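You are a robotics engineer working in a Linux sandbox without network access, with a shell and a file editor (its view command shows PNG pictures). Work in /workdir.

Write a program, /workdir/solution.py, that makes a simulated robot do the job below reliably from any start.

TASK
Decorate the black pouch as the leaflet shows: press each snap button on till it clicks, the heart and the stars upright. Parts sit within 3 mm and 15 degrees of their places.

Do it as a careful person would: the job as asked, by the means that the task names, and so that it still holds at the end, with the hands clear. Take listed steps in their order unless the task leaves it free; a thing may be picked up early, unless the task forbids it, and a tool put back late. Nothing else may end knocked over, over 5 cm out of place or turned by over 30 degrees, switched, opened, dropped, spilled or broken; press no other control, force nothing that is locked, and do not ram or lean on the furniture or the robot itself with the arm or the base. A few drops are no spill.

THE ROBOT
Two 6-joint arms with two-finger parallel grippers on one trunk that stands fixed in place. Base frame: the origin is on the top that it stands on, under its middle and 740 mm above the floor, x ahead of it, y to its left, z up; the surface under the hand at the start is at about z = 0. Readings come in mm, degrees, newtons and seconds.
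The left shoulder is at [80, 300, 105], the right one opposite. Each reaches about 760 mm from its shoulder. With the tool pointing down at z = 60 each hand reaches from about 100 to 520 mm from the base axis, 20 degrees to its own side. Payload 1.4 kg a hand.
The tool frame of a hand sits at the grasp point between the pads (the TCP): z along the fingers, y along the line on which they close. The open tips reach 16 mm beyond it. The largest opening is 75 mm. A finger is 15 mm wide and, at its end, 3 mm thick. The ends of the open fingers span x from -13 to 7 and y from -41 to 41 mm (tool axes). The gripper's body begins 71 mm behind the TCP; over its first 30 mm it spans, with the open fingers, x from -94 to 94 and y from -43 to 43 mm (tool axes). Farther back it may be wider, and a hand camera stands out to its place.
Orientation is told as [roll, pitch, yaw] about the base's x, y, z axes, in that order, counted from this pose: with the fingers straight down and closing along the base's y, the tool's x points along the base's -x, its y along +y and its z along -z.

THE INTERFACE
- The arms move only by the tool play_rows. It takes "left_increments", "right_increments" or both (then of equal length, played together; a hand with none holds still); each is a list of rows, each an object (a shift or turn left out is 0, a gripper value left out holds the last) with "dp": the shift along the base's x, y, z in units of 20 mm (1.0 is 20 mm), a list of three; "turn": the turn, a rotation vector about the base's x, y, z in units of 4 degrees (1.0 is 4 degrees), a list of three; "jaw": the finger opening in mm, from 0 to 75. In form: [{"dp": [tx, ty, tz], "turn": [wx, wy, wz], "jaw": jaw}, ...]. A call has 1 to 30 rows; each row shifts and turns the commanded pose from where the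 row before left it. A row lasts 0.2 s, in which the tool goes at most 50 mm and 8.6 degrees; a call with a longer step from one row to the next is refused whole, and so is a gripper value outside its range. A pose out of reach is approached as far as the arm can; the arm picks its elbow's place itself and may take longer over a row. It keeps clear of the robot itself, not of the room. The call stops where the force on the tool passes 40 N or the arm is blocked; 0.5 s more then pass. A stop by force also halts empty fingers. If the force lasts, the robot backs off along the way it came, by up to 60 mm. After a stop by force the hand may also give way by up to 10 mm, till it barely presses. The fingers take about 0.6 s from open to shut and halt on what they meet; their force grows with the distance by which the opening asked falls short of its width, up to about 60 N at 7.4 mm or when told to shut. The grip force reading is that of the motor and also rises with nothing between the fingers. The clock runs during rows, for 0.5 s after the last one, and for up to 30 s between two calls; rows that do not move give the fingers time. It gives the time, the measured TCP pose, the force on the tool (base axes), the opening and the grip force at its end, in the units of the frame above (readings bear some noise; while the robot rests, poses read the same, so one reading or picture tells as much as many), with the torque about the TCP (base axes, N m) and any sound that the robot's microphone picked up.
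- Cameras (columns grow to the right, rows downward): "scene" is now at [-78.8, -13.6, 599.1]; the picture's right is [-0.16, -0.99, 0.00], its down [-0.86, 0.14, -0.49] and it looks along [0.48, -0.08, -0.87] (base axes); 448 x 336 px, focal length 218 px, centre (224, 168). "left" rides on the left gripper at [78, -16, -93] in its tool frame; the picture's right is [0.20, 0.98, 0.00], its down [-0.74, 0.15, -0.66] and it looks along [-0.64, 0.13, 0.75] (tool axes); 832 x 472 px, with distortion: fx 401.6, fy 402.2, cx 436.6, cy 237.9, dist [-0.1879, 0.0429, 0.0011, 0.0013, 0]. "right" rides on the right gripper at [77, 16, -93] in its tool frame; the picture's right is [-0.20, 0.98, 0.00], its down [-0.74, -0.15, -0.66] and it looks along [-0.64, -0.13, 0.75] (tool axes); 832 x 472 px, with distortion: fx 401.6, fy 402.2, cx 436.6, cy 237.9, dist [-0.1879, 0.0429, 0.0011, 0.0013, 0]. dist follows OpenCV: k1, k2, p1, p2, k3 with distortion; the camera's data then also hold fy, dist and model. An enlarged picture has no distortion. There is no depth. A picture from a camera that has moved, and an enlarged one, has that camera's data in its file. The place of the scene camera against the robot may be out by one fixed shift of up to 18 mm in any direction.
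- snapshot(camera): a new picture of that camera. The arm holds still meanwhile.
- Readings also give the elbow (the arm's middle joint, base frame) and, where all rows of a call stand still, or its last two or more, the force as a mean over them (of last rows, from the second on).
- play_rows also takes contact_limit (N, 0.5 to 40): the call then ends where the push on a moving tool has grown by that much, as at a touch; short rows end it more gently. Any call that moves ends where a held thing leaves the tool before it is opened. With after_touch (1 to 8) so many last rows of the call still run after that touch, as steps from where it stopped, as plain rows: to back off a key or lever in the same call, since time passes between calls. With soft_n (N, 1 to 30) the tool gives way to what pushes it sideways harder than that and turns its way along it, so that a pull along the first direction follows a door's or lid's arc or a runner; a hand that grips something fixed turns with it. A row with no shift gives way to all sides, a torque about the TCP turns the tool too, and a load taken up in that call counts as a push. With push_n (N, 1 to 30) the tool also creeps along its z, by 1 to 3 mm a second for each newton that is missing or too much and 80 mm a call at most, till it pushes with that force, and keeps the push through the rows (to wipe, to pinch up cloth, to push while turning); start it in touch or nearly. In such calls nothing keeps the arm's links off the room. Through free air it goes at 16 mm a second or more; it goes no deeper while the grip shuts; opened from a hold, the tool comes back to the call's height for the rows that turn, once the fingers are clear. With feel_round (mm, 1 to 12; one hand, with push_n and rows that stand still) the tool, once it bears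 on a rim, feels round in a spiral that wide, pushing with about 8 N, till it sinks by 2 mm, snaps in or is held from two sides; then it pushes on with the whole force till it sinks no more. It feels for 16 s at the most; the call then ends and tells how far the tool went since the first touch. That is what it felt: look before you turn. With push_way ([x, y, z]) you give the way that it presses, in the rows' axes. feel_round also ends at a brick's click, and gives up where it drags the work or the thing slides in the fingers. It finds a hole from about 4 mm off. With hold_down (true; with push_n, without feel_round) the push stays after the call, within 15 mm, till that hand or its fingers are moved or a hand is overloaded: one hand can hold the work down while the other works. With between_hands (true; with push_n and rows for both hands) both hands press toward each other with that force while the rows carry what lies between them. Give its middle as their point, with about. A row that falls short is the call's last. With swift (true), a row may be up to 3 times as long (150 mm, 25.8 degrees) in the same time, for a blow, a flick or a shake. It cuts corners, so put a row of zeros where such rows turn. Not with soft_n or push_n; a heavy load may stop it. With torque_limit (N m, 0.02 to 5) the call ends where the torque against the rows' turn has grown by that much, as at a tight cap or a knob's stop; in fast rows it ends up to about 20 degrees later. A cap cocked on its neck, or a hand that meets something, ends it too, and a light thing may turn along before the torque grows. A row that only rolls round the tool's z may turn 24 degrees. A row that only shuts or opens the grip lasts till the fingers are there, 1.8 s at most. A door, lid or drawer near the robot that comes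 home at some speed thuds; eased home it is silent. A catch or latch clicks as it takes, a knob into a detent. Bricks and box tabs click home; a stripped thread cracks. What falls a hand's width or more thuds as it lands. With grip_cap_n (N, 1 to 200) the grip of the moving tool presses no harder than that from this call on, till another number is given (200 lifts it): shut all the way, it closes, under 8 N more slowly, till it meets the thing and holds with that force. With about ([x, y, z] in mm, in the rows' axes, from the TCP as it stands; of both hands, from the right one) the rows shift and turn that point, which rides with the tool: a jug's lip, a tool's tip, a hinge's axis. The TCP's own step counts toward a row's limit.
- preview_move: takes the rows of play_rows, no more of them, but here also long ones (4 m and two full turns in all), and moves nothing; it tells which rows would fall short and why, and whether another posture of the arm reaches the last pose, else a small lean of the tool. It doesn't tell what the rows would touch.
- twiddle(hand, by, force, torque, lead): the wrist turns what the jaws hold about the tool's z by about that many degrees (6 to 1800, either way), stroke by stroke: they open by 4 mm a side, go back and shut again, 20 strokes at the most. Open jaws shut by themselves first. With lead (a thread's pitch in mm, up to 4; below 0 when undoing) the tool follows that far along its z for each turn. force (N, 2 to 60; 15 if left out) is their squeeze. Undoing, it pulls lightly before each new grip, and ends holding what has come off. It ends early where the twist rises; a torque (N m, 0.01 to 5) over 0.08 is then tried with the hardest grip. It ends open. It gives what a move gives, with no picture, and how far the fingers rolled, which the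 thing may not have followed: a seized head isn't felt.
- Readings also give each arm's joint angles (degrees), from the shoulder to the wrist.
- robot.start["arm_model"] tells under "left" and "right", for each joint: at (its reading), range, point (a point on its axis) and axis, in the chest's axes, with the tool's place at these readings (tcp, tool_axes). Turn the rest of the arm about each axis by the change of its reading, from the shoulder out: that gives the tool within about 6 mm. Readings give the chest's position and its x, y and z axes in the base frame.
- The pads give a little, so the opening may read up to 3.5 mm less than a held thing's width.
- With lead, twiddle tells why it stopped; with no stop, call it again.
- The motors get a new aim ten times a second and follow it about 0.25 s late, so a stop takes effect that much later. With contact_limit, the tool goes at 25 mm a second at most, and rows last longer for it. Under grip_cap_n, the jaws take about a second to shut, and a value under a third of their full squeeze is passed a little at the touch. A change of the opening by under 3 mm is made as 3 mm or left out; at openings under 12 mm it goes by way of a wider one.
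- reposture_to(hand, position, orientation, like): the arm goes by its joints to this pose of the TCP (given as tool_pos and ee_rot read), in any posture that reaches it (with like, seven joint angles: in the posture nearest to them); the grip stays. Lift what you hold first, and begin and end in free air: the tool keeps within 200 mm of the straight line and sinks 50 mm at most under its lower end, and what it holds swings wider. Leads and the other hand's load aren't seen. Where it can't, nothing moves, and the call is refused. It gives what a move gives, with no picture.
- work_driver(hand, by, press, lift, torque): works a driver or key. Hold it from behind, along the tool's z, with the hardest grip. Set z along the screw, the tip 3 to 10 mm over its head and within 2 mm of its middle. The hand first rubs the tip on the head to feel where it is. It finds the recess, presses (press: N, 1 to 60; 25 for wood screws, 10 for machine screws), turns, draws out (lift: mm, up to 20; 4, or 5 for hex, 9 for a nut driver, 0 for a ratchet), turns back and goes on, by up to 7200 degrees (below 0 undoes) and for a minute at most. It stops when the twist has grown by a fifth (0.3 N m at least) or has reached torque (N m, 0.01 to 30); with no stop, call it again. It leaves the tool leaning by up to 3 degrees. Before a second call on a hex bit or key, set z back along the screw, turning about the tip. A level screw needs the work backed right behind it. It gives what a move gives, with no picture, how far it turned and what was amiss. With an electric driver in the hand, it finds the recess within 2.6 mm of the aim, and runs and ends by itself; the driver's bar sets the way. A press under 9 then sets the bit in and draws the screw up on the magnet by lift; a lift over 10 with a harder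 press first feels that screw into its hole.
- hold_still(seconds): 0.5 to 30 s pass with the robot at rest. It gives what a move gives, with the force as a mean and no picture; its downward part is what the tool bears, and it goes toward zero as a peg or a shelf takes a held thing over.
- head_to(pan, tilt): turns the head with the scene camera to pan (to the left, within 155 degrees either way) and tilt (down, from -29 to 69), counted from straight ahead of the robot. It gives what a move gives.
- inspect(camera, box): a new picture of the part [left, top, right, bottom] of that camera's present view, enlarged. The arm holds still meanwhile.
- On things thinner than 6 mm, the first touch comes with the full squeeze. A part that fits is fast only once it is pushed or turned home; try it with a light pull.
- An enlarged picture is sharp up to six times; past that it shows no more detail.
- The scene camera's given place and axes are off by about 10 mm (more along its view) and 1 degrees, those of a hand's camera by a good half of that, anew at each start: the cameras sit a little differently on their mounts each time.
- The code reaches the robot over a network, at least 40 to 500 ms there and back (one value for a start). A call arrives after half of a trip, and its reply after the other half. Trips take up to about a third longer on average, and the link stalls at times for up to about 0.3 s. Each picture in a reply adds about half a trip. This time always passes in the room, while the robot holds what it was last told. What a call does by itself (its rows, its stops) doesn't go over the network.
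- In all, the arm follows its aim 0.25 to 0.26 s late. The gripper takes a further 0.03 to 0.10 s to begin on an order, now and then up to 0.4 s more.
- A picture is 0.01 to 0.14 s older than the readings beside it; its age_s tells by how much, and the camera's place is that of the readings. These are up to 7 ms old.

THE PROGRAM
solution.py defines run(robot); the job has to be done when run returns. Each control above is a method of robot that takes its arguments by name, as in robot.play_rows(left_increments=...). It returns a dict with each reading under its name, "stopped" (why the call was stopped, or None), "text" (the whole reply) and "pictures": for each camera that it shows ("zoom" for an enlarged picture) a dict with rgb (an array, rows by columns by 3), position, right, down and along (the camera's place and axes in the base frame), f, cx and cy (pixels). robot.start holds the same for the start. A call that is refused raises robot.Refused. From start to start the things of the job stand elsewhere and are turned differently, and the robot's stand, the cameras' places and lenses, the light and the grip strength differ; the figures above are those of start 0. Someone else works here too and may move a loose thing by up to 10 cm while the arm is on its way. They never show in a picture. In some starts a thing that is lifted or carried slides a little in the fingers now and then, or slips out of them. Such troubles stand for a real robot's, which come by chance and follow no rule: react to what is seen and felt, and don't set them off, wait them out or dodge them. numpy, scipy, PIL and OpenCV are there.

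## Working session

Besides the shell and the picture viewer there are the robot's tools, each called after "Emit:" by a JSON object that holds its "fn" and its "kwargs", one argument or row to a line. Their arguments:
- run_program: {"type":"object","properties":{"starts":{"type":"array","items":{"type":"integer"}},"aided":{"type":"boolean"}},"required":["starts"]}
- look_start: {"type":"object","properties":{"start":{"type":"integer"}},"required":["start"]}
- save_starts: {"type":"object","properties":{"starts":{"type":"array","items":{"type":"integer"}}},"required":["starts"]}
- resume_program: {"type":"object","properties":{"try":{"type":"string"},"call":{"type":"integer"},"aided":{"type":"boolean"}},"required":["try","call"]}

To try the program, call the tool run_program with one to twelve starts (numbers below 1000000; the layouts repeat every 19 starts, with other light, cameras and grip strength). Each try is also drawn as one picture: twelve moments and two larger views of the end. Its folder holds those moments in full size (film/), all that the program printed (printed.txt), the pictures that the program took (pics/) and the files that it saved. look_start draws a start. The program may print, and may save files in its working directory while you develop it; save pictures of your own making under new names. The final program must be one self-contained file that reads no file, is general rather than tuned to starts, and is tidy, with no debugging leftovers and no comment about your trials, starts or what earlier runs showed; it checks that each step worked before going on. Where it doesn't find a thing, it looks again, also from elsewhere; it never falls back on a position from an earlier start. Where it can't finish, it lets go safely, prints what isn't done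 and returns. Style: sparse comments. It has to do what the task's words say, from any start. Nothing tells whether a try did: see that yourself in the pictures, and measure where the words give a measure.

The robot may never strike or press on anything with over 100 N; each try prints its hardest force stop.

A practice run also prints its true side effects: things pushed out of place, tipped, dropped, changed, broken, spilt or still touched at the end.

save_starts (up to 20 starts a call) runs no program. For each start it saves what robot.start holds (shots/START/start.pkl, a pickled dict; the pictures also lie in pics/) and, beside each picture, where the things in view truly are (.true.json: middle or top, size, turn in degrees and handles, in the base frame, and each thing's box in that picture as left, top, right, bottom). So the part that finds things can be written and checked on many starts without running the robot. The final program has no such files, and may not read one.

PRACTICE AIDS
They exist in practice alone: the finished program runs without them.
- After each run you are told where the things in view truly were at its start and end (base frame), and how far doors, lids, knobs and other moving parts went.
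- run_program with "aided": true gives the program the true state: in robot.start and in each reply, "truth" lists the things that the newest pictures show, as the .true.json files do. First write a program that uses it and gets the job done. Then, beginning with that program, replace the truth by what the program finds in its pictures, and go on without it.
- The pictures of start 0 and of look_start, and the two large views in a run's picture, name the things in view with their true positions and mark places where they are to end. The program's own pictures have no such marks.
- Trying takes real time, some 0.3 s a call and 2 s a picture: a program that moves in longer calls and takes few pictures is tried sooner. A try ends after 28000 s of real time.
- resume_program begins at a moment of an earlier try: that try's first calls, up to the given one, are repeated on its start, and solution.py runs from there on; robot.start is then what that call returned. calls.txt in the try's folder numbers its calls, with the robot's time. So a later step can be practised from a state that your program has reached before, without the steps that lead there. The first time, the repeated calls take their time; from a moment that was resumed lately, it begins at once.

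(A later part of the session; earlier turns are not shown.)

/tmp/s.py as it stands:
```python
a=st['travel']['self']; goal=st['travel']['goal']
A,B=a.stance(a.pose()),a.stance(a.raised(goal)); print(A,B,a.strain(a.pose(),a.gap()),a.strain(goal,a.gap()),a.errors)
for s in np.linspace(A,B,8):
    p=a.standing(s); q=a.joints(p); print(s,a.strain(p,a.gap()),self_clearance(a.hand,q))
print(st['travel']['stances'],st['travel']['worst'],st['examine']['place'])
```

```bash
cd /workdir; cat src/c_finger.py src/d_button.py
```

```text
# ---------------------------------------------------------------- the fingers (x, outward from the pad, z in the tool's frame)

TIP = 16.0
FINGER_END = np.array([(7, 0, 15.05), (7, 2.86, 15.9), (-3.8, 0, 15.05), (-3.8, 2.86, 15.9),
                       (7, 0, 0), (7, 5.6, 0), (-17.6, 0, 0), (-17.6, 5.6, 0)])
FINGER_ROOT = np.array([(7.5, 0, -9), (7.5, 8, -9), (8, 0, -45), (8, 28, -45), (-40, 0, -20), (-40, 12, -20)], float)


def finger(corners, gap, side):
    return (corners + [0, gap / 2, 0]) * [1, side, 1]


def hull_of(pixels):
    return cv2.convexHull(pixels.astype(np.float32), returnPoints=False)[:, 0]


def finger_outline(view, tool, gap, sides=(-1, 1)):
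    points, normals = [], []
    for side in sides:
        corners = finger(FINGER_END, gap, side)
        pixels = view.project(apply(tool, corners))
        hull = hull_of(pixels)
        for a, b in zip(hull, np.roll(hull, -1)):
            if max(corners[a, 2], corners[b, 2]) > 1:
                t = np.linspace(0.25, 0.75, 5) if abs(corners[a, 1] - corners[b, 1]) > 1 > abs(
                    corners[a, 2] - corners[b, 2]) else np.linspace(0.1, 0.9, 14)
                way = unit(pixels[b] - pixels[a])
                out = np.array([way[1], -way[0]])
                points.append(corners[a] + t[:, None] * (corners[b] - corners[a]))
                normals.append(np.tile(out * np.sign(out @ (pixels[a] - pixels.mean(0))), (len(t), 1)))
    return np.concatenate(points), np.concatenate(normals)


def behind_fingers(view, tool, gap, pixels, margin):
    """At which pixels a finger may hide, within margin (pixels), what lies between the pads."""
    covered = np.zeros(len(pixels), bool)
    for side in (-1, 1):
        if side * inv(tool)[1, 3] < gap / 2 - 4:
            continue
        corners = view.project(apply(tool, finger(np.r_[FINGER_END, FINGER_ROOT], gap, side)))
        hull = corners[hull_of(corners)]
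        way = unit(np.roll(hull, -1, 0) - hull)
        out = np.c_[way[:, 1], -way[:, 0]]
        out *= np.sign(((hull - hull.mean(0)) * out).sum(1))[:, None]
        covered |= (((pixels[:, None] - hull) * out).sum(2) < margin).all(1)
    return covered


def fit_fingers(view, tool, gap):
    """The tool's true pose in its camera's frame, from the fingertips against something light."""
    dark = -view.grey / np.percentile(view.grey, 70)
    scale = view.f[0] / norm(tool[:3, 3])
    shifts = grid((0, 0), (20, 20), 0.4, 0)[..., :2].reshape(-1, 1, 2) * scale
    tips, seen = [], []
    for side in (-1, 1):
        points, normals = finger_outline(view, tool, gap, [side])
        pixels = view.project(apply(tool, points)) + shifts
        step = view.sample(dark, pixels - 0.6 * scale * normals) - view.sample(dark, pixels + 0.6 * scale * normals)
        end = points[:, 2] > 15
        step = np.clip(step, -0.4, 0.4)
        tips.append(finger(FINGER_END[0], gap, side))
        seen.append(view.project(apply(tool, tips[-1])) + shifts[(step.mean(1) + step[:, end].mean(1)).argmax(), 0])
    spread = [12, 12, 12, 0.6, 0.6, 0.6]
    x = settle(lambda x: (view.project(apply(tool @ nudge(x), tips)) - seen).ravel() / scale, np.zeros(6), spread, 0.5, 8)
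    return fit_outline(view, dark, tool @ nudge(x), lambda pose: finger_outline(view, pose, gap),
                       (1.5, 1.0, 0.7), spread, 0.08, tool)


# ---------------------------------------------------------------- the buttons (origin at the stud's end, z through the face, y upright)

STUD, HEART_LEAN = 3.0, 18.0
MAT = np.array([0.82, 0.94, 1.0])
COLOURS = {"red": (352, 20, 0.45), "orange": (26, 15, 0.45), "yellow": (47, 14, 0.45), "green": (108, 34, 0.4),
           "teal": (176, 20, 0.52), "blue": (216, 22, 0.55), "purple": (263, 28, 0.36),
           "heart": (332, 20, 0.24), "star": (44, 26, 0.14)}


def hue_map(view, balance):
    hsv = cv2.cvtColor(view.rgb * balance.astype(np.float32), cv2.COLOR_RGB2HSV)
    return hsv[..., 0], hsv[..., 1] * hsv[..., 2] / (hsv[..., 2] + 25), hsv[..., 2]


def colour_maps(hues, kind):
    """The pixels that have a button's colour; for gold, once more without the pale ones, such as wood."""
    hue, width, least = COLOURS[kind]
    return [(np.abs(wrap(hues[0] - hue)) < width) & (hues[1] > pale) for pale in (least, 0.42)[:1 + (kind == "star")]]


def chroma_map(view, kind):
    """How far each pixel leans toward a button's hue; unlike colour_maps it keeps edges in their place."""
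    way = np.cos(np.radians(COLOURS[kind][0] - np.array([0, 120, 240])))
    return cv2.GaussianBlur(view.rgb @ way.astype(np.float32), (0, 0), 0.8)


def mat_balance(view, camera, places):
    """Colour gains that take out a camera's cast, going by places where there is mostly mat."""
    pixels = view.project(apply(inv(camera), places))
    colours = view.sample(view.rgb, pixels[None])[0][view.shows(pixels)] + 6
    if len(colours) < 50:
        return np.ones(3)
    colours = colours[colours.sum(1) > 0.6 * np.percentile(colours.sum(1), 90)]
    blue = np.log(colours[:, 2] / colours[:, 0])
    gain = MAT / np.median(colours[np.abs(blue - np.percentile(blue, 70, method="nearest")) < 0.04], 0)
    return gain / gain.mean()


def tints(view, balance):
    """How much bluer and greener than the mat each pixel is, and its brightness, as logarithms."""
    r, g, b = np.log((cv2.GaussianBlur(view.rgb, (0, 0), 0.7) + 6) * balance / MAT).transpose(2, 0, 1)
    return b - r, g - (r + b) / 2, (r + g + b) / 3


def mat_map(tint):
    tinted = (np.abs(tint[0] - 0.02) < 0.085) & (np.abs(tint[1]) < 0.04)
    return tinted & (tint[2] > np.percentile(tint[2][tinted], 75) - 0.9) if tinted.any() else tinted


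def metal_map(tint):
    """The pixels that may show bare metal, which is redder than the mat but has little colour."""
    mat = mat_map(tint)
    grey = (tint[0] / 2 + tint[1] < -0.055) & (ndimage.maximum_filter(np.abs(tint[0]), 5) < 0.6)
    return grey & (tint[2] > np.median(tint[2][mat] if mat.any() else tint[2]) - 1.3)


def rings(outline, levels):
    return np.array([outline * [scale, scale, 0] + [0, 0, z] for scale, z in levels])


def ring_axes(ring):
    along = unit(np.roll(ring, -1, 0) - np.roll(ring, 1, 0))
    return along, np.cross(along, UP)


def stack_outline(view, pose, stack):
    """The silhouette of like rings, one over the other."""
    along, out = ring_axes(stack[0])
    normals = picture_normals(view, pose, stack[len(stack) // 2], along, out)
    level = (view.project(apply(pose, stack)) * normals).sum(-1).argmax(0)
    return stack[level, np.arange(len(level))], normals


class Shape:
    """layers holds (rings, coloured) from the stud up."""

    def __init__(self, layers, period, rim):
        self.layers, self.period = layers, period
        stud = rings(circle(8), [(2.8, 0)])[0]
        self.hull = np.concatenate([stud, *rings(rim, [(1, STUD)]), *(s.reshape(-1, 3) for s, _ in layers)])
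        self.middle = np.array([0, 0, 8.0])

    def draw(self, view, pose, low, scale, size):
        canvas = np.zeros((size, size), np.uint8)
        for stack, coloured in self.layers[::1 if inv(pose)[2, 3] > 8 else -1]:
            pixels = np.clip((view.project(apply(pose, stack)) - low) * scale * 16, -3e4, 3e4).astype(np.int32)
            if self.period == 0:
                cv2.fillConvexPoly(canvas, cv2.convexHull(pixels.reshape(-1, 2)), coloured, shift=4)
                continue
            for t in np.linspace(0, 1, 9):
                cv2.fillPoly(canvas, [(pixels[0] * (1 - t) + pixels[-1] * t).astype(np.int32)], coloured, shift=4)
        return canvas

    def outline(self, view, pose):
        stack, eye = self.layers[-1][0], inv(pose)[:3, 3]
        points, normals = stack_outline(view, pose, stack)
        if self.period:
            keep = self.smooth
            if self is STAR:
                # Gold seen at a grazing angle mirrors the dark.
                facing = (ring_axes(stack[0])[1] * unit(eye - points)).sum(1)
                keep = keep & ((facing < 0) | (facing > 0.3))
            points, normals = points[keep], normals[keep]
            if self is STAR and abs(unit(eye - self.middle)[2]) < 0.5:
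                ridges = rings(stack[0, ::16], [(0.97, z) for z in np.linspace(5, 12, 8)]).reshape(-1, 3)
                points, normals = np.r_[points, ridges], np.r_[normals, picture_normals(view, pose, ridges, UP, ridges * [1, 1, 0])]
            scale = 3 * pose[2, 3] / view.f[0]
            low = view.project(apply(pose, self.middle)) - 72 / scale
            beside = (view.project(apply(pose, points)) - low) * scale + 2.5 * normals
            keep = view.sample(self.draw(view, pose, low, scale, 144), beside[None])[0] == 0
            return points[keep], normals[keep]
        if eye[2] < 0.2 * norm(eye):
            points, normals = points[:0], normals[:0]
        for ring, way in zip(self.layers[1][0], (-1, 1)):
            along, out = ring_axes(ring)
            near = (out * unit(eye - ring)).sum(1) > 0.2
            if near.any():
                points = np.r_[points, ring[near]]
                normals = np.r_[normals, picture_normals(view, pose, ring[near], along[near], way * UP)]
        return points, normals


def round_shape(band=(5.35, 10.35), dome=(8.92, 11.45, 4.47)):
    radius, centre, height = dome
    cap = [(radius * np.cos(a), centre + height * np.sin(a)) for a in np.linspace(0.135, 1.35, 10)]
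    ring = circle(64)
    return Shape([(rings(ring, [(10, STUD), (10, band[0])]), 0), (rings(ring, [(10.05, band[0]), (10.05, band[1])]), 1),
                  (rings(ring, [(10, band[1]), (10, centre)]), 0), (rings(ring, cap), 1)], 0, ring * 10)


def star_shape(outer=14.15, inner=6.8, levels=((1, 3.95), (1, 12.05), (0.96, 13.2))):
    corners = circle(10) @ rz(90).T * np.tile([outer, inner], 5)[:, None]
    t = np.arange(8)[:, None] / 8
    ring = np.concatenate([a + t * (b - a) for a, b in zip(corners, np.roll(corners, -1, 0))])
    shape = Shape([(rings(ring, levels), 1)], 72, ring)
    shape.smooth = np.arange(80) % 8 > 0
    return shape


def heart_ring(width, height, lift):
    t = np.linspace(0, 2 * np.pi, 2000)
    curve = np.c_[-width * np.sin(t) ** 3, height * (13 * np.cos(t) - 5 * np.cos(2 * t) - 2 * np.cos(3 * t) - np.cos(4 * t)) / 16]
    length = np.r_[0, np.cumsum(norm(np.diff(curve, axis=0)))]
    at = np.arange(80) * length[-1] / 80
    return np.c_[np.interp(at, length, curve[:, 0]), np.interp(at, length, curve[:, 1]) + lift, np.zeros(80)]


def heart_shapes():
    """The heart as its pink face shows it, and as its metal back does."""
    body, face = heart_ring(13.6, 13.6, 2.1), heart_ring(12.95, 12.75, 2.5)
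    shapes = (Shape([(rings(body, [(1, STUD), (1, 11.0)]), 0), (rings(face, [(1, 10.5), (0.91, 13.5)]), 1)], 360, body),
              Shape([(rings(body, [(1, STUD), (1, STUD + 0.3)]), 1)], 360, body))
    for shape in shapes:
        shape.smooth = np.abs(wrap(np.arange(80), 40)) > 2
    return shapes


ROUND, STAR = round_shape(), star_shape()
HEART, HEART_BACK = heart_shapes()
SHAPES = {**dict.fromkeys(COLOURS, ROUND), "star": STAR, "heart": HEART}


def shape_seen(kind, pose):
    """The shape that a button at a pose in the camera's frame shows."""
    return HEART_BACK if kind == "heart" and inv(pose)[2, 3] < 0 else SHAPES[kind]


def contrasts(view, kind, shape):
    """Images in which a shape may stand out from what is round it."""
    return [chroma_map(view, kind)] + [sign * cv2.GaussianBlur(view.grey, (0, 0), 0.8) for sign in (1, -1) if shape is HEART_BACK]


def stud_side(view, pose, known=False):
    """A star has the same outline from both sides; gives its pose with the stud where the picture shows it.
    A known pose is turned over only by a plain view."""
    def colours(at, points):
        return np.log(view.sample(view.rgb, view.project(apply(at, points))[None])[0] + 12)

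    stud = rings(circle(16), [(r, z) for r in (0.8, 1.6, 2.4) for z in (0.5, 1.5, 2.5)]).reshape(-1, 3)
    facing = unit(inv(pose)[:3, 3] - STAR.middle)[2]
    both = pose, pose @ frame(ry(180), (0, 0, 17.15))
    near, far = both if facing < 0 else both[::-1]
    middle, face = (np.median(colours(near, points) @ [1, 0, -1]) for points in (stud, circle(24) * 5.8 + 4 * UP))
    if face > (0.25 if abs(facing) > 0.35 else 0.5) and abs(facing) > 0.3:
        return near if middle < 0.45 * face else far
    if known:
        return pose
    glint, other = (colours(at, stud).mean(1).std() for at in (near, far))
    return near if glint > (other if abs(facing) < 0.3 else 0.22) else far


def lying_turns(shape, tipped):
    """Ways in which a button may lie on the table."""
    spins = np.arange(0, shape.period or 1, 12)
    if shape is HEART_BACK:
        return [rz(spin) @ rx(180) for spin in spins]
    if not tipped:
        return [rz(spin) @ rx(-HEART_LEAN * (shape is HEART)) for spin in spins]
    turns = [lean @ rz(spin) for lean in (np.eye(3), rx(180), *(turn(20 * way) for way in circle(10))) for spin in spins]
    turns += [rz(a) @ rx(90) @ rz(spin) for a in range(0, 360, 15) for spin in spins[::6 if shape is STAR else 3]]
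    return turns + [rz(a) @ rx(lean) @ rz(spin) for lean in (45, 65, 135) for a in range(0, 360, 30) for spin in spins[::3]]


def lean_of(pose):
    return angle(pose[:3, 2], UP)


def unsteady(pose):
    """A doubt about a pose in which a button rests only if it leans on something."""
    return 0.1 * (35 < lean_of(pose) < 72 or 112 < lean_of(pose) < 160)


class Blob:
    """A patch of one colour in a picture, to be compared with a shape."""
    SIZE = 72

    def __init__(self, view, mask, depth):
        self.view = view
        self.middle = np.array([columns.mean(), rows.mean()])
        self.scale = self.SIZE / 54 * depth / view.f[0] / norm(view.rays(self.middle))
        self.low = self.middle - self.SIZE / 2 / self.scale
        self.pixels = grid((35.5, 35.5), (35.5, 35.5), 1, 0)[..., :2] / self.scale + self.low
        self.mask = view.sample(mask.astype(np.float32), self.pixels) > 0.5
        self.hidden = ~view.shows(self.pixels, 0)

    def draw(self, shape, pose):
        return (shape.draw(self.view, pose, self.low, self.scale, self.SIZE) > 0) & ~self.hidden

    def overlap(self, shape, pose):
        drawn = self.draw(shape, pose)
        return (drawn & self.mask).sum() / max(1, (drawn | (self.mask & ~self.hidden)).sum())

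    def centred(self, shape, pose):
        """The pose shifted so that the shape's picture has the blob's middle."""
        rows, columns = np.nonzero(self.draw(shape, pose))
        if len(rows) < 10:
            return pose
        off = np.diff(self.view.rays([np.array([columns.mean(), rows.mean()]) / self.scale + self.low, self.middle]), axis=0)[0]
        return shifted(pose, off * pose[2, 3])


def fit_button(view, image, shape, pose, spread, fingers=None, reaches=(1.5, 1.0, 0.6, 0.5), search=3.0):
    """Fit a shape to a chroma map. fingers is the tool in the camera's frame and its opening."""
    about = frame(None, shape.middle)

    def outline(at):
        at = at @ inv(about)
        points, normals = shape.outline(view, at)
        free = np.ones(len(points), bool)
        if fingers:
            free = ~behind_fingers(view, *fingers, view.project(apply(at, points)), 0.8 * view.f[0] / at[2, 3])
        return points[free] - shape.middle, normals[free]

    pose = pose @ about
    spread = np.r_[spread[:5], spread[5] if shape.period else 0.01]
    points, normals = outline(pose)
    if len(points) < 12:
        return pose @ inv(about), 0.0
    scale = view.f[0] / pose[2, 3]
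    shifts = grid((0, 0), (search, search), 0.4, 0).reshape(-1, 1, 3)
    pixels = view.project(apply(pose, points)) + shifts[..., :2] * scale
    steps = view.sample(image, pixels - 0.6 * scale * normals) - view.sample(image, pixels + 0.6 * scale * normals)
    best = (np.sign(steps) * np.sqrt(np.abs(steps))).mean(1).argmax()
    least = max(4.0, 0.08 * np.percentile(steps[best], 80))
    pose, share = fit_outline(view, image, shifted(pose, shifts[best, 0]), outline, reaches, spread, least)
    return pose @ inv(about), share


def measure_button(view, image, mask, shape, camera, floor=0.0, tipped=False):
    """The pose (in the camera's frame) of the button that a mask shows, and how well it fits, up to 1."""
    place = on_plane(camera, view.rays([columns.mean(), rows.mean()]), floor + 10)
    blob = Blob(view, mask, apply(inv(camera), place)[2])
    guesses = []
    for rot in lying_turns(shape, tipped):
        pose = blob.centred(shape, inv(camera) @ frame(rot, place - rot @ shape.middle))
        guesses.append((blob.overlap(shape, pose) - unsteady(camera @ pose), pose))
    fits = []
    for _, pose in sorted(guesses, key=lambda guess: -guess[0])[:8 if tipped else 5]:
        pose, share = fit_button(view, image, shape, pose, [8, 8, 8, *(3 * [7] if tipped else [2, 2, 6])], reaches=(3, 2, 1.5, 1, 0.6, 0.5), search=1.6)
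        fits.append((0.5 * share + 0.5 * blob.overlap(shape, pose) - unsteady(camera @ pose), pose))
    quality, pose = max(fits, key=lambda fit: fit[0])
    return pose, quality


def patches(image, close):
    """The labels of a colour map's patches, gaps of close pixels bridged, and the largest ones' labels."""
    solid = image.astype(np.uint8)
    size = 2 * int(close / 2) + 1
    joined = cv2.dilate(solid, cv2.getStructuringElement(cv2.MORPH_ELLIPSE, (size, size)))
    count, labels = cv2.connectedComponents(joined)
    labels *= solid
    areas = np.bincount(labels.ravel(), minlength=count)
    return labels, [k for k in 1 + np.argsort(-areas[1:])[:60] if areas[k] > 5]


def colour_spots(view, camera, image, height):
    """Place, area and breadth (mm, across the line of sight) of each patch, were it at that height."""
    labels, largest = patches(image, 1.5 * view.f[0] / camera[2, 3] + 1)
    boxes = ndimage.find_objects(labels)
    for k in largest:
        rows, columns = boxes[k - 1]
        pixels = np.argwhere(labels[rows, columns] == k)[:, ::-1] + [columns.start, rows.start]
        rays = view.rays(pixels.mean(0) + [(0, 0), (1, 0), (0, 1)])
        place = on_plane(camera, rays[0], height)
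        if norm(place - camera[:3, 3]) < 1300:
            axes = (unit(rays[1:]) - unit(rays[0])) * norm(place - camera[:3, 3])
            yield place, len(pixels) * norm(np.cross(*axes)), 2 * norm((pixels - pixels.mean(0)) @ axes).max()


def spot_buttons(view, camera, balance):
    """What may be buttons, as kind, place, likeness in size and the share of mat around it."""
    hues, tint = hue_map(view, balance), tints(view, balance)
    mat = mat_map(tint).astype(np.float32)
    # Face down, a button shows its metal back, and a round one a crescent of its colour.
    maps = [([kind], image, 1.0) for kind in COLOURS for image in colour_maps(hues, kind)]
    maps += [(COLOURS, metal_map(tint), 0.24), (["heart"], ndimage.binary_opening((mat == 0) & (hues[1] < 0.4)), 0.24)]
    for kinds, image, weight in maps:
        for place, size, breadth in colour_spots(view, camera, image, 10):
            crescent = weight == 1 and SHAPES[kinds[0]] is ROUND and size > 14 and 14 < breadth < 26
            if crescent or (40 < size < 750 and breadth < 46):
                around = view.project(apply(inv(camera), place * [1, 1, 0] + circle(24) * 30))
                likeness = max(weight * np.exp(-0.5 * (np.log(size / 300) / 0.7) ** 2), 0.29 * crescent)
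                yield from ((kind, place, likeness, view.sample(mat, around[None]).mean()) for kind in kinds)
```

```bash
cd /workdir; cat src/e_pouch.py src/f_room.py; ls runs | tail -5; ls runs/$(ls runs | tail -1) | head; cat dev/chk.py
```

```text
# ---------------------------------------------------------------- the pouch (x right, y up as on the leaflet, z from the table)

RIM, RIM_Z, SOCKET_TOP = 9.05, 17.7, 18.0
SEAM_X, SEAM_Y, SEAM_Z = 98.0, -53.0, 14.4
MARKS = 32


def beyond_pouch(pouch, place):
    return (np.abs(apply(inv(pouch), place)[:2] - (0, 5)) - (105, 65)).max()


def on_arc(degrees):
    return rz(degrees)[:2, 1] * 78.0 + [0, -30.0]


STEPS = [("heart", (0, 7.0)), ("star", (-28.0, -30.0)), ("star", (28.0, -30.0)),
         ("red", on_arc(75)), ("orange", on_arc(50)), ("yellow", on_arc(25)), ("green", on_arc(0)),
         ("teal", on_arc(-25)), ("blue", on_arc(-50)), ("purple", on_arc(-75))]
SOCKETS = np.array([[*place, SOCKET_TOP] for _, place in STEPS])


def seam_points():
    ys = np.arange(SEAM_Y + 3, 62, 1.5)
    xs = np.arange(-SEAM_X + 4, SEAM_X - 3, 1.5)
    points = [(s * SEAM_X, y, SEAM_Z) for s in (-1, 1) for y in ys] + [(x, SEAM_Y, SEAM_Z) for x in xs]
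    normals = [(s, 0, 0) for s in (-1, 1) for _ in ys] + [(0, -1, 0)] * len(xs)
    return np.array(points), np.array(normals, float)


SEAM, SEAM_OUT = seam_points()
SEAM_SIDE = SEAM_OUT[:, 0] - 2


def ring_map(view, camera, points, step):
    """How much each point of a level grid looks like the middle of a socket."""
    pixels = view.project(apply(inv(camera), points))
    level = np.log(view.sample(view.grey, pixels) + 8)
    level = cv2.GaussianBlur(level, (0, 0), 0.6 / step)
    gy, gx = np.gradient(level, step)
    gain = view.shows(pixels) / (np.hypot(gx, gy) + 0.08)
    offsets = grid((0, 0), (16, 16), step, 0)
    r = norm(offsets)
    band = np.exp(-0.5 * ((r - RIM) / 1.0) ** 2)
    kernel = (-unit(offsets) * (band / band.sum())[..., None]).astype(np.float32)
    return sum(cv2.filter2D((g * gain).astype(np.float32), -1, kernel[..., k]) for k, g in enumerate((gx, gy)))


def match_pattern(spots, weights, slack):
    """Best fits of the sockets' pattern to spots: (score, turn and scale, shift), as complex numbers."""
    z = spots[:, 0] + 1j * spots[:, 1]
    w = SOCKETS[:, 0] + 1j * SOCKETS[:, 1]
    i, j = np.triu_indices(len(z), 1)
    a, b = np.nonzero(~np.eye(len(w), dtype=bool))
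    scale = (z[i] - z[j])[:, None] / (w[a] - w[b])
    pair, model = np.nonzero(np.abs(np.abs(scale) - 1) < slack)
    scale = scale[pair, model]
    shift = z[i[pair]] - scale * w[a[model]]
    miss = np.abs((scale[:, None] * w + shift[:, None])[..., None] - z)
    score = (weights * np.exp(-0.5 * (miss / 3.5) ** 2)).max(2).sum(1)
    fits = []
    for k in np.argsort(-score):
        if all(abs(shift[k] - s) > 8 or abs(scale[k] - c) > 0.15 for _, c, s in fits):
            fits.append((score[k], scale[k], shift[k]))
            if len(fits) == 4:
                break
    return fits


def leather_marks(view, camera, bare, reach):
    """Rim and seam points seen near where a camera (posed in the pouch's frame) expects them:
    the points, their pixels, the normals in the picture, and the step that each belongs to."""
    ring = circle(MARKS)
    rims = (SOCKETS[bare, None] + ring * RIM + [0, 0, RIM_Z - SOCKET_TOP]).reshape(-1, 3)
    points = np.r_[rims, SEAM]
    normals = np.r_[np.tile(ring, (len(bare), 1)), SEAM_OUT]
    owner = np.r_[np.repeat(bare, len(ring)), SEAM_SIDE].astype(int)
    step = 0.2
    across = np.arange(-reach - 1, reach + 1.01, step)
    pixels = view.project(apply(inv(camera), points[:, None] + across[:, None] * normals[:, None]))
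    grey = ndimage.gaussian_filter1d(view.sample(view.grey, pixels), 1.0, axis=1)
    floor = grey[:, -5:].mean(1, keepdims=True) + 10
    rim = (grey[:, 3:-7] - grey[:, 7:-3]) / floor
    seam = (grey[:, 5:-5] - np.maximum(grey[:, :-10], grey[:, 10:])) / floor
    place, height = peaks(np.where(owner[:, None] < 0, seam, rim))
    seen = view.shows(pixels).all(1) & (height > np.where(owner < 0, 0.35, 0.2))
    found = view.project(apply(inv(camera), points + (across[5] + place * step)[:, None] * normals))
    normals = picture_normals(view, inv(camera), points, np.cross(UP, normals), normals)
    return points[seen], found[seen], normals[seen], owner[seen]


def seated_pose(step, spin):
    return frame(rz(spin), SOCKETS[step] - STUD * UP)


def button_marks(view, camera, step, spin, image, reach):
    """The same for the outline of a button that sits on its socket."""
    seat = seated_pose(step, spin)
    pose = inv(camera) @ seat
    if pose[2, 3] > 30 and view.shows(view.project(pose[:3, 3]), -40):
        points, normals = SHAPES[STEPS[step][0]].outline(view, pose)
        if len(points) > 12:
            some = np.linspace(0, len(points) - 1, MARKS).astype(int)
            found, seen, _ = find_edges(view, image, pose, points[some], normals[some], reach, 10.0)
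            return apply(seat, points[some][seen]), found[seen], normals[some][seen], np.full(seen.sum(), step)
    return np.zeros((0, 3)), np.zeros((0, 2)), np.zeros((0, 2)), np.zeros(0, int)


def swayed(camera, x):
    pivot = frame(None, (0, 0, 150.0))
    return camera @ pivot @ nudge(x) @ inv(pivot)


def fit_pouch(view, camera, seated, reaches=(3.0, 2.0, 1.2, 1.0), spread=(6, 6, 6, 2, 2, 2)):
    """Refine a camera's pose in the pouch's frame; seated holds the turn of each button that is on.
    Gives a quality, the pose and the share of each socket or button that fits."""
    bare = [step for step in range(len(STEPS)) if step not in seated]
    images = {step: chroma_map(view, STEPS[step][0]) for step in seated}
    x = np.zeros(7)
    for reach in reaches:
        marks = [leather_marks(view, swayed(camera, x), bare, reach)]
        marks += [button_marks(view, swayed(camera, x), step, seated[step], images[step], reach) for step in seated]
        points, found, normals, owner = (np.concatenate(part) for part in zip(*marks))
        if len(points) < 25:
            return 0.0, camera, np.zeros(len(STEPS))
        scale = view.f[0] / apply(inv(camera), points)[:, 2]

        def misses(x):
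            # A blurred picture makes the bright rims wider, by x[6].
            miss = ((view.project(apply(inv(swayed(camera, x)), points)) - found) * normals).sum(1) / scale
            return miss + x[6] * np.isin(owner, bare)

        x = settle(misses, x, (*spread, 0.15), 0.25 * reach, 4)
    shares = np.bincount(3 + owner[np.abs(misses(x)) < 0.38], minlength=3 + len(STEPS)) / MARKS
    seams, shares = shares[:3], shares[3:]
    return np.clip(shares - 0.3, 0, 0.5).sum() * 2 + np.minimum(seams, 0.7).sum(), swayed(camera, x), shares


def search_pouch(view, camera, balance, middle, half, seated):
    """Look for the pouch in a part of the table; gives what fit_pouch gives."""
    points = grid(middle, (half, half), 1.0, SOCKET_TOP)
    rings = ring_map(view, camera, points, 1.0)
    top = (rings == ndimage.maximum_filter(rings, 15)) & (rings > 0.12)
    order = np.argsort(-rings[top])[:26]
    spots, weights = points[top][order], rings[top][order]
    hues = hue_map(view, balance)
    for kind in {STEPS[step][0] for step in seated}:
        for place, size, _ in colour_spots(view, camera, colour_maps(hues, kind)[0], SOCKET_TOP + 8):
            if 80 < size < 700 and norm(place[:2] - middle) < 1.4 * half:
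                spots, weights = np.r_[spots, [place]], np.r_[weights, 0.4]
    best = 0.0, camera, np.zeros(len(STEPS))
    if len(spots) < 2:
        return best
    rays = apply(inv(camera), spots)
    for _, scale, shift in match_pattern(spots, weights, 0.12):
        guess = inv(frame(rz(np.degrees(np.angle(scale))), (shift.real, shift.imag, 0))) @ camera
        guess[:3, 3] = (guess[:3, 3] - UP * SOCKET_TOP) / abs(scale) + UP * SOCKET_TOP
        x = np.zeros(6)
        for reach in (7, 7, 5):
            apart = norm((on_plane(swayed(guess, x), rays, spots[:, 2:]) - SOCKETS[:, None])[..., :2])
            near = apart.min(1) < reach
            which = apart.argmin(1)[near]
            x = settle(lambda x: (on_plane(swayed(guess, x), rays[which], spots[which, 2:]) - SOCKETS[near])[:, :2].ravel(),
                       x, (15, 15, 15, 4, 4, 4), 1.0, 3)
        fit = fit_pouch(view, swayed(guess, x), seated, (3.0, 3.0, 2.0, 1.2, 1.0), (12, 12, 12, 4, 4, 4))
        best = max(best, fit, key=lambda fit: fit[0])
    return best


# ---------------------------------------------------------------- the table, and what the arms must keep clear of

JOINT_RANGE = {"left": np.array([(-173, 148), (-88, 118), (2, 175), (-88, 88), (-88, 88), (-118, 118)]),
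               "right": np.array([(-148, 173), (-88, 118), (2, 175), (-88, 88), (-88, 88), (-118, 118)])}
LEAFLET_HALF, LEAFLET_DEPTH, LEAFLET_TOP, LEAFLET_LEAN = 210.0, 193.0, 265.0, np.radians(20)
HAND_BALLS = np.array([(-79, 28, -87, 16), (-79, -28, -87, 16), (-5, 28, -87, 16), (-5, -28, -87, 16),
                       (-44, 0, -108, 38), (-44, 0, -155, 38), (-40, 0, -55, 18)], float)
GUARD_BALLS = np.array([(85, -19, -119, 17), (-36, 0, -155, 37), (-71, 45, -65, 25), (-71, -45, -65, 25),
                        (-8, 48, -60, 23), (-8, -48, -60, 23), (0, 39, -2, 12), (0, -39, -2, 12)], float)
POLE = [([(8, 0, 81), (-121, 0, 371)], 23), ([(0, 0, 29), (-6, 0, 35)], 52)]
CELL = 5.0


def bulk(hand, q, gap):
    """Balls that cover the hand and the wrist, as centres and radii; the last two are the fingertips."""
    _, _, wrist, root, tool = links(hand, q)
    balls = np.r_[HAND_BALLS, [(78, -16 * SIDE[hand], -93, 20), (-12, gap / 2 + 6, -35, 18), (-12, -gap / 2 - 6, -35, 18),
                               (0, gap / 2, 8, 9), (0, -gap / 2, 8, 9)]]
    motor = root + 58 * rz(q[0]) @ ry(q[1:4].sum() - 180)[:, 0]
    return np.r_[[wrist, motor], apply(tool, balls[:, :3])], np.r_[45, 35, balls[:, 3]]


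def from_rod(points, a, b):
    t = np.clip((points - a) @ (b - a) / ((b - a) @ (b - a)), 0, 1)
    return norm(points - a - t[:, None] * (b - a))


def self_clearance(hand, q):
    """The room between a hand and the robot's own parts, as far as the arm insists on it."""
    shoulder, elbow, wrist, root, tool = links(hand, q)
    motor = root + rz(q[0]) @ ry(q[1:4].sum() - 180) @ [80, 0, -7]
    centres = np.r_[apply(tool, GUARD_BALLS[:, :3] * [1, SIDE[hand], 1]), [motor], np.linspace(wrist, elbow, 6)[:4]]
    radii = np.r_[GUARD_BALLS[:, 3], 27, 56, 39, 39, 39]
    plates = [(foot(side) + [(0, -71, 42), (0, 71, 42)], 41) for side in SIDE]
    gaps = [from_rod(centres, *np.array(ends)) - radii - r for ends, r in plates + POLE]
    return min(np.min(gaps), (from_rod(centres, shoulder, elbow) - radii - 45)[:-4].min())


def skeleton(hand, q):
    """Balls that cover a whole arm."""
    shoulder, elbow, wrist, root, _ = links(hand, q)
    centres, radii = bulk(hand, q, 75)
    rods = np.r_[np.linspace(foot(hand), shoulder, 4), np.linspace(shoulder, elbow, 9), np.linspace(elbow, wrist, 9), [root]]
    return np.r_[rods, centres], np.r_[np.full(len(rods), 48.0), radii]


def robot_mask(view, joints):
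    """The pixels of a scene picture that the arms and the camera's pole may cover."""
    mask = np.zeros(view.grey.shape, np.uint8)
    parts = [(np.linspace((0, 0, 0), (-95, 0, 380), 16), np.r_[42, np.full(15, 16.0)])]
    for hand, q in joints.items():
        parts += [skeleton(hand, q), (foot(hand) + np.outer([-70, -35, 35, 70], (0, 1, 0)), np.full(4, 40.0))]
    for centres, radii in parts:
        for point, radius in zip(apply(inv(view.pose), centres), radii):
            if point[2] > 80:
                middle = np.clip(view.project(point), -9999, 9999).astype(int).tolist()
                cv2.circle(mask, middle, int((radius + 16) * view.f[0] * norm(point) / point[2] ** 2), 1, -1)
    return mask > 0


class Room:
    """A map of the table from the scene camera, with the leaflet and the wall behind it."""

    def __init__(self):
        self.cells = grid((250, 0), (900, 900), CELL, 0)
        self.seen, self.mat, self.pale, self.dark = np.zeros((4, *self.cells.shape[:2]), bool)
        self.table = np.ones_like(self.mat)
        self.open = self.wide_open = self.outside = np.zeros(self.mat.shape)
        self.leaflet = self.wall = None

    def at(self, layer, points):
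        index = np.rint((np.asarray(points)[..., :2] - self.cells[0, 0, :2]) / CELL).astype(int)
        index = np.clip(index, 0, len(self.cells) - 1)
        return layer[index[..., 1], index[..., 0]]

    def add(self, view, balance, hidden):
        local = apply(inv(view.pose), self.cells)
        pixels = view.project(local)
        tint = tints(view, balance)
        mat = mat_map(tint)
        level = tint[2] - np.median(tint[2][mat] if mat.any() else tint[2])
        seen = view.shows(pixels) & (local[..., 2] > 50) & (view.sample(hidden.astype(np.float32), pixels) == 0)
        pale = ~mat & (level > -0.7) & (np.abs(tint[0] + 0.2) < 0.13)
        self.seen |= seen
        for layer, image in ((self.mat, mat), (self.pale, pale), (self.dark, level < -0.85)):
            layer[seen] = view.sample(image.astype(np.float32), pixels)[seen] > 0.5
        large = ndimage.binary_opening(self.seen & ~self.mat, np.ones((9, 9)))
        self.open = ndimage.distance_transform_edt(self.mat) * CELL
        self.wide_open = ndimage.distance_transform_edt(~large) * CELL

    def find_bounds(self):
        """Find the mat's outline, then the leaflet's foot within it, then the wall and the mat's other edges."""
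        solid = cv2.morphologyEx(self.mat.astype(np.uint8), cv2.MORPH_OPEN, np.ones((7, 7)))
        count, labels = cv2.connectedComponents(cv2.dilate(solid, np.ones((25, 25))))
        if count < 2:
            return False
        solid = (solid > 0) & (labels == 1 + np.bincount(labels[solid > 0])[1:].argmax())
        hull = cv2.convexHull(cv2.findNonZero(solid.astype(np.uint8)))
        self.table = cv2.fillConvexPoly(np.zeros(solid.shape, np.uint8), hull, 1) > 0
        inner = ndimage.distance_transform_edt(self.table) * CELL > 45
        level = np.select([self.pale, self.mat, self.seen], [1, -1, -0.5], 0).astype(np.float32)
        best = 0.25, None
        for way in np.arange(-90, 90.1, 1.5):
            points = grid((450, 0), (350, 800), CELL, 0) @ rz(way).T
            strip = cv2.blur(self.at(level, points), (3, int(2 * LEAFLET_HALF / CELL) + 1))
            step = (strip[:, 4:] - strip[:, :-4]) / 2 * self.at(inner, points[:, 2:-2])
            k = np.unravel_index(step.argmax(), step.shape)
            if step[k] > best[0]:
                best = step[k], frame(rz(way), points[:, 2:-2][k])
        if best[1] is None:
            return False
        self.leaflet = best[1]
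        ways = [self.leaflet[:3, :3] @ rz(a)[:, 0] for a in np.arange(-16, 16.1, 1)]
        depths = [self.cells[solid] @ way for way in ways]
        k = np.argmax([(depth > depth.max() - 15).sum() for depth in depths])
        self.wall = ways[k], max(depths[k].max(), self.leaflet[:3, 3] @ ways[k] + LEAFLET_DEPTH)
        level = (self.cells @ rz(heading(ways[k])))[..., :2]
        self.outside = np.maximum(level - level[solid].max(0), level[solid].min(0) - level).max(-1)
        return True

    def clearance(self, centres, radii):
        if self.leaflet is None:
            return np.inf
        x, y, z = apply(inv(self.leaflet), centres).T
        face = (np.abs(x - LEAFLET_DEPTH / 2) - LEAFLET_DEPTH / 2) * np.cos(LEAFLET_LEAN) + z * np.sin(LEAFLET_LEAN)
        gaps = np.c_[face, np.abs(y) - LEAFLET_HALF - 10, z - LEAFLET_TOP]
        leaflet = norm(np.maximum(gaps, 0)) + np.minimum(gaps.max(1), 0)
        return (np.minimum(leaflet, self.wall[1] - 15 - centres @ self.wall[0]) - radii).min()

    def open_table(self, place):
        """Whether a place that a camera sees is on the mat, and not a picture on the leaflet."""
        if self.leaflet is None:
            return True
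        x, y, _ = apply(inv(self.leaflet), place)
        pictured = x > 0 and abs(y) < LEAFLET_HALF + 5 + 0.45 * x
        return place @ self.wall[0] < self.wall[1] and self.at(self.outside, place) < 30 and not pictured

    def dark_places(self):
        """Where the pouch may be, the likeliest first."""
        share = cv2.blur((self.dark & self.table).astype(np.float32), (21, 21))
        share = cv2.GaussianBlur(share, (0, 0), 5)
        top = (share == ndimage.maximum_filter(share, 25)) & (share > 0.25)
        return [place for place in self.cells[top][np.argsort(-share[top])] if self.open_table(place)][:4]
040_start83
040_start86
040_start89
040_start91
040_start92
calls.txt
film
film.png
log.pkl
pics
printed.txt
solution.py
exec(open('dev/lib.py').read())
ims=[]
for run in sys.argv[1:]:
    L=list(calls(run)); best=None; T={}
    for n,name,k,r,pic in L:
        if name=='snapshot' and k['camera']!='scene': wide=pic
        if name=='note:confirm': best=wide,k['cam']
        if r.get('truth'):
            p=[t for t in r['truth'] if 'pouch' in t['name']]
            if p:
                P=frame(rz(p[0]['yaw']),p[0]['centre'][:2]+[0])@frame(None,(0,-5,0))
                for t in r['truth']:
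                    if 'snap' in t['name'] and 'spare' not in t['name'] and 19<t['centre'][2]<28:
                        l=apply(inv(P),t['centre']); d=norm((SOCKETS-l)[:,:2]); s=d.argmin()
                        if d[s]<8: T[s]=(d[s],t['centre'][2],wrap(t['yaw']-p[0]['yaw'],{'heart':360,'star':72}.get(STEPS[s][0],1e-3)),t.get('tilt',0))
    print(run[5:],len(T),'d<=%.1f'%max(v[0] for s,v in T.items() if s),'z',''.join('%d'%(T[s][1]-20) if s in T else '?' for s in range(10)),'turn',[round(T[s][2]) for s in (0,1,2) if s in T],'tilt',max(v[3] for v in T.values()),'stops',sum(bool(r.get('stopped')) for n,name,k,r,pic in L))
    v=View(best[0]); g=grid((0,5),(95,62),0.6,24)[::-1]
    im=v.sample(v.rgb,v.project(apply(inv(best[1]),g))).astype(np.uint8)[...,::-1].copy(); cv2.putText(im,run[9:],(3,14),0,.5,(255,255,255),1); ims.append(im)
sheet(ims,4)
```

```bash
cd /workdir; cp -r src src_bak11; python dev/build.py; grep -n "note(\|traceback\|truth\|open(" solution.py; cp solution.py dev/final_v11.py
```

```text
undefined place in top
2186 lines
```

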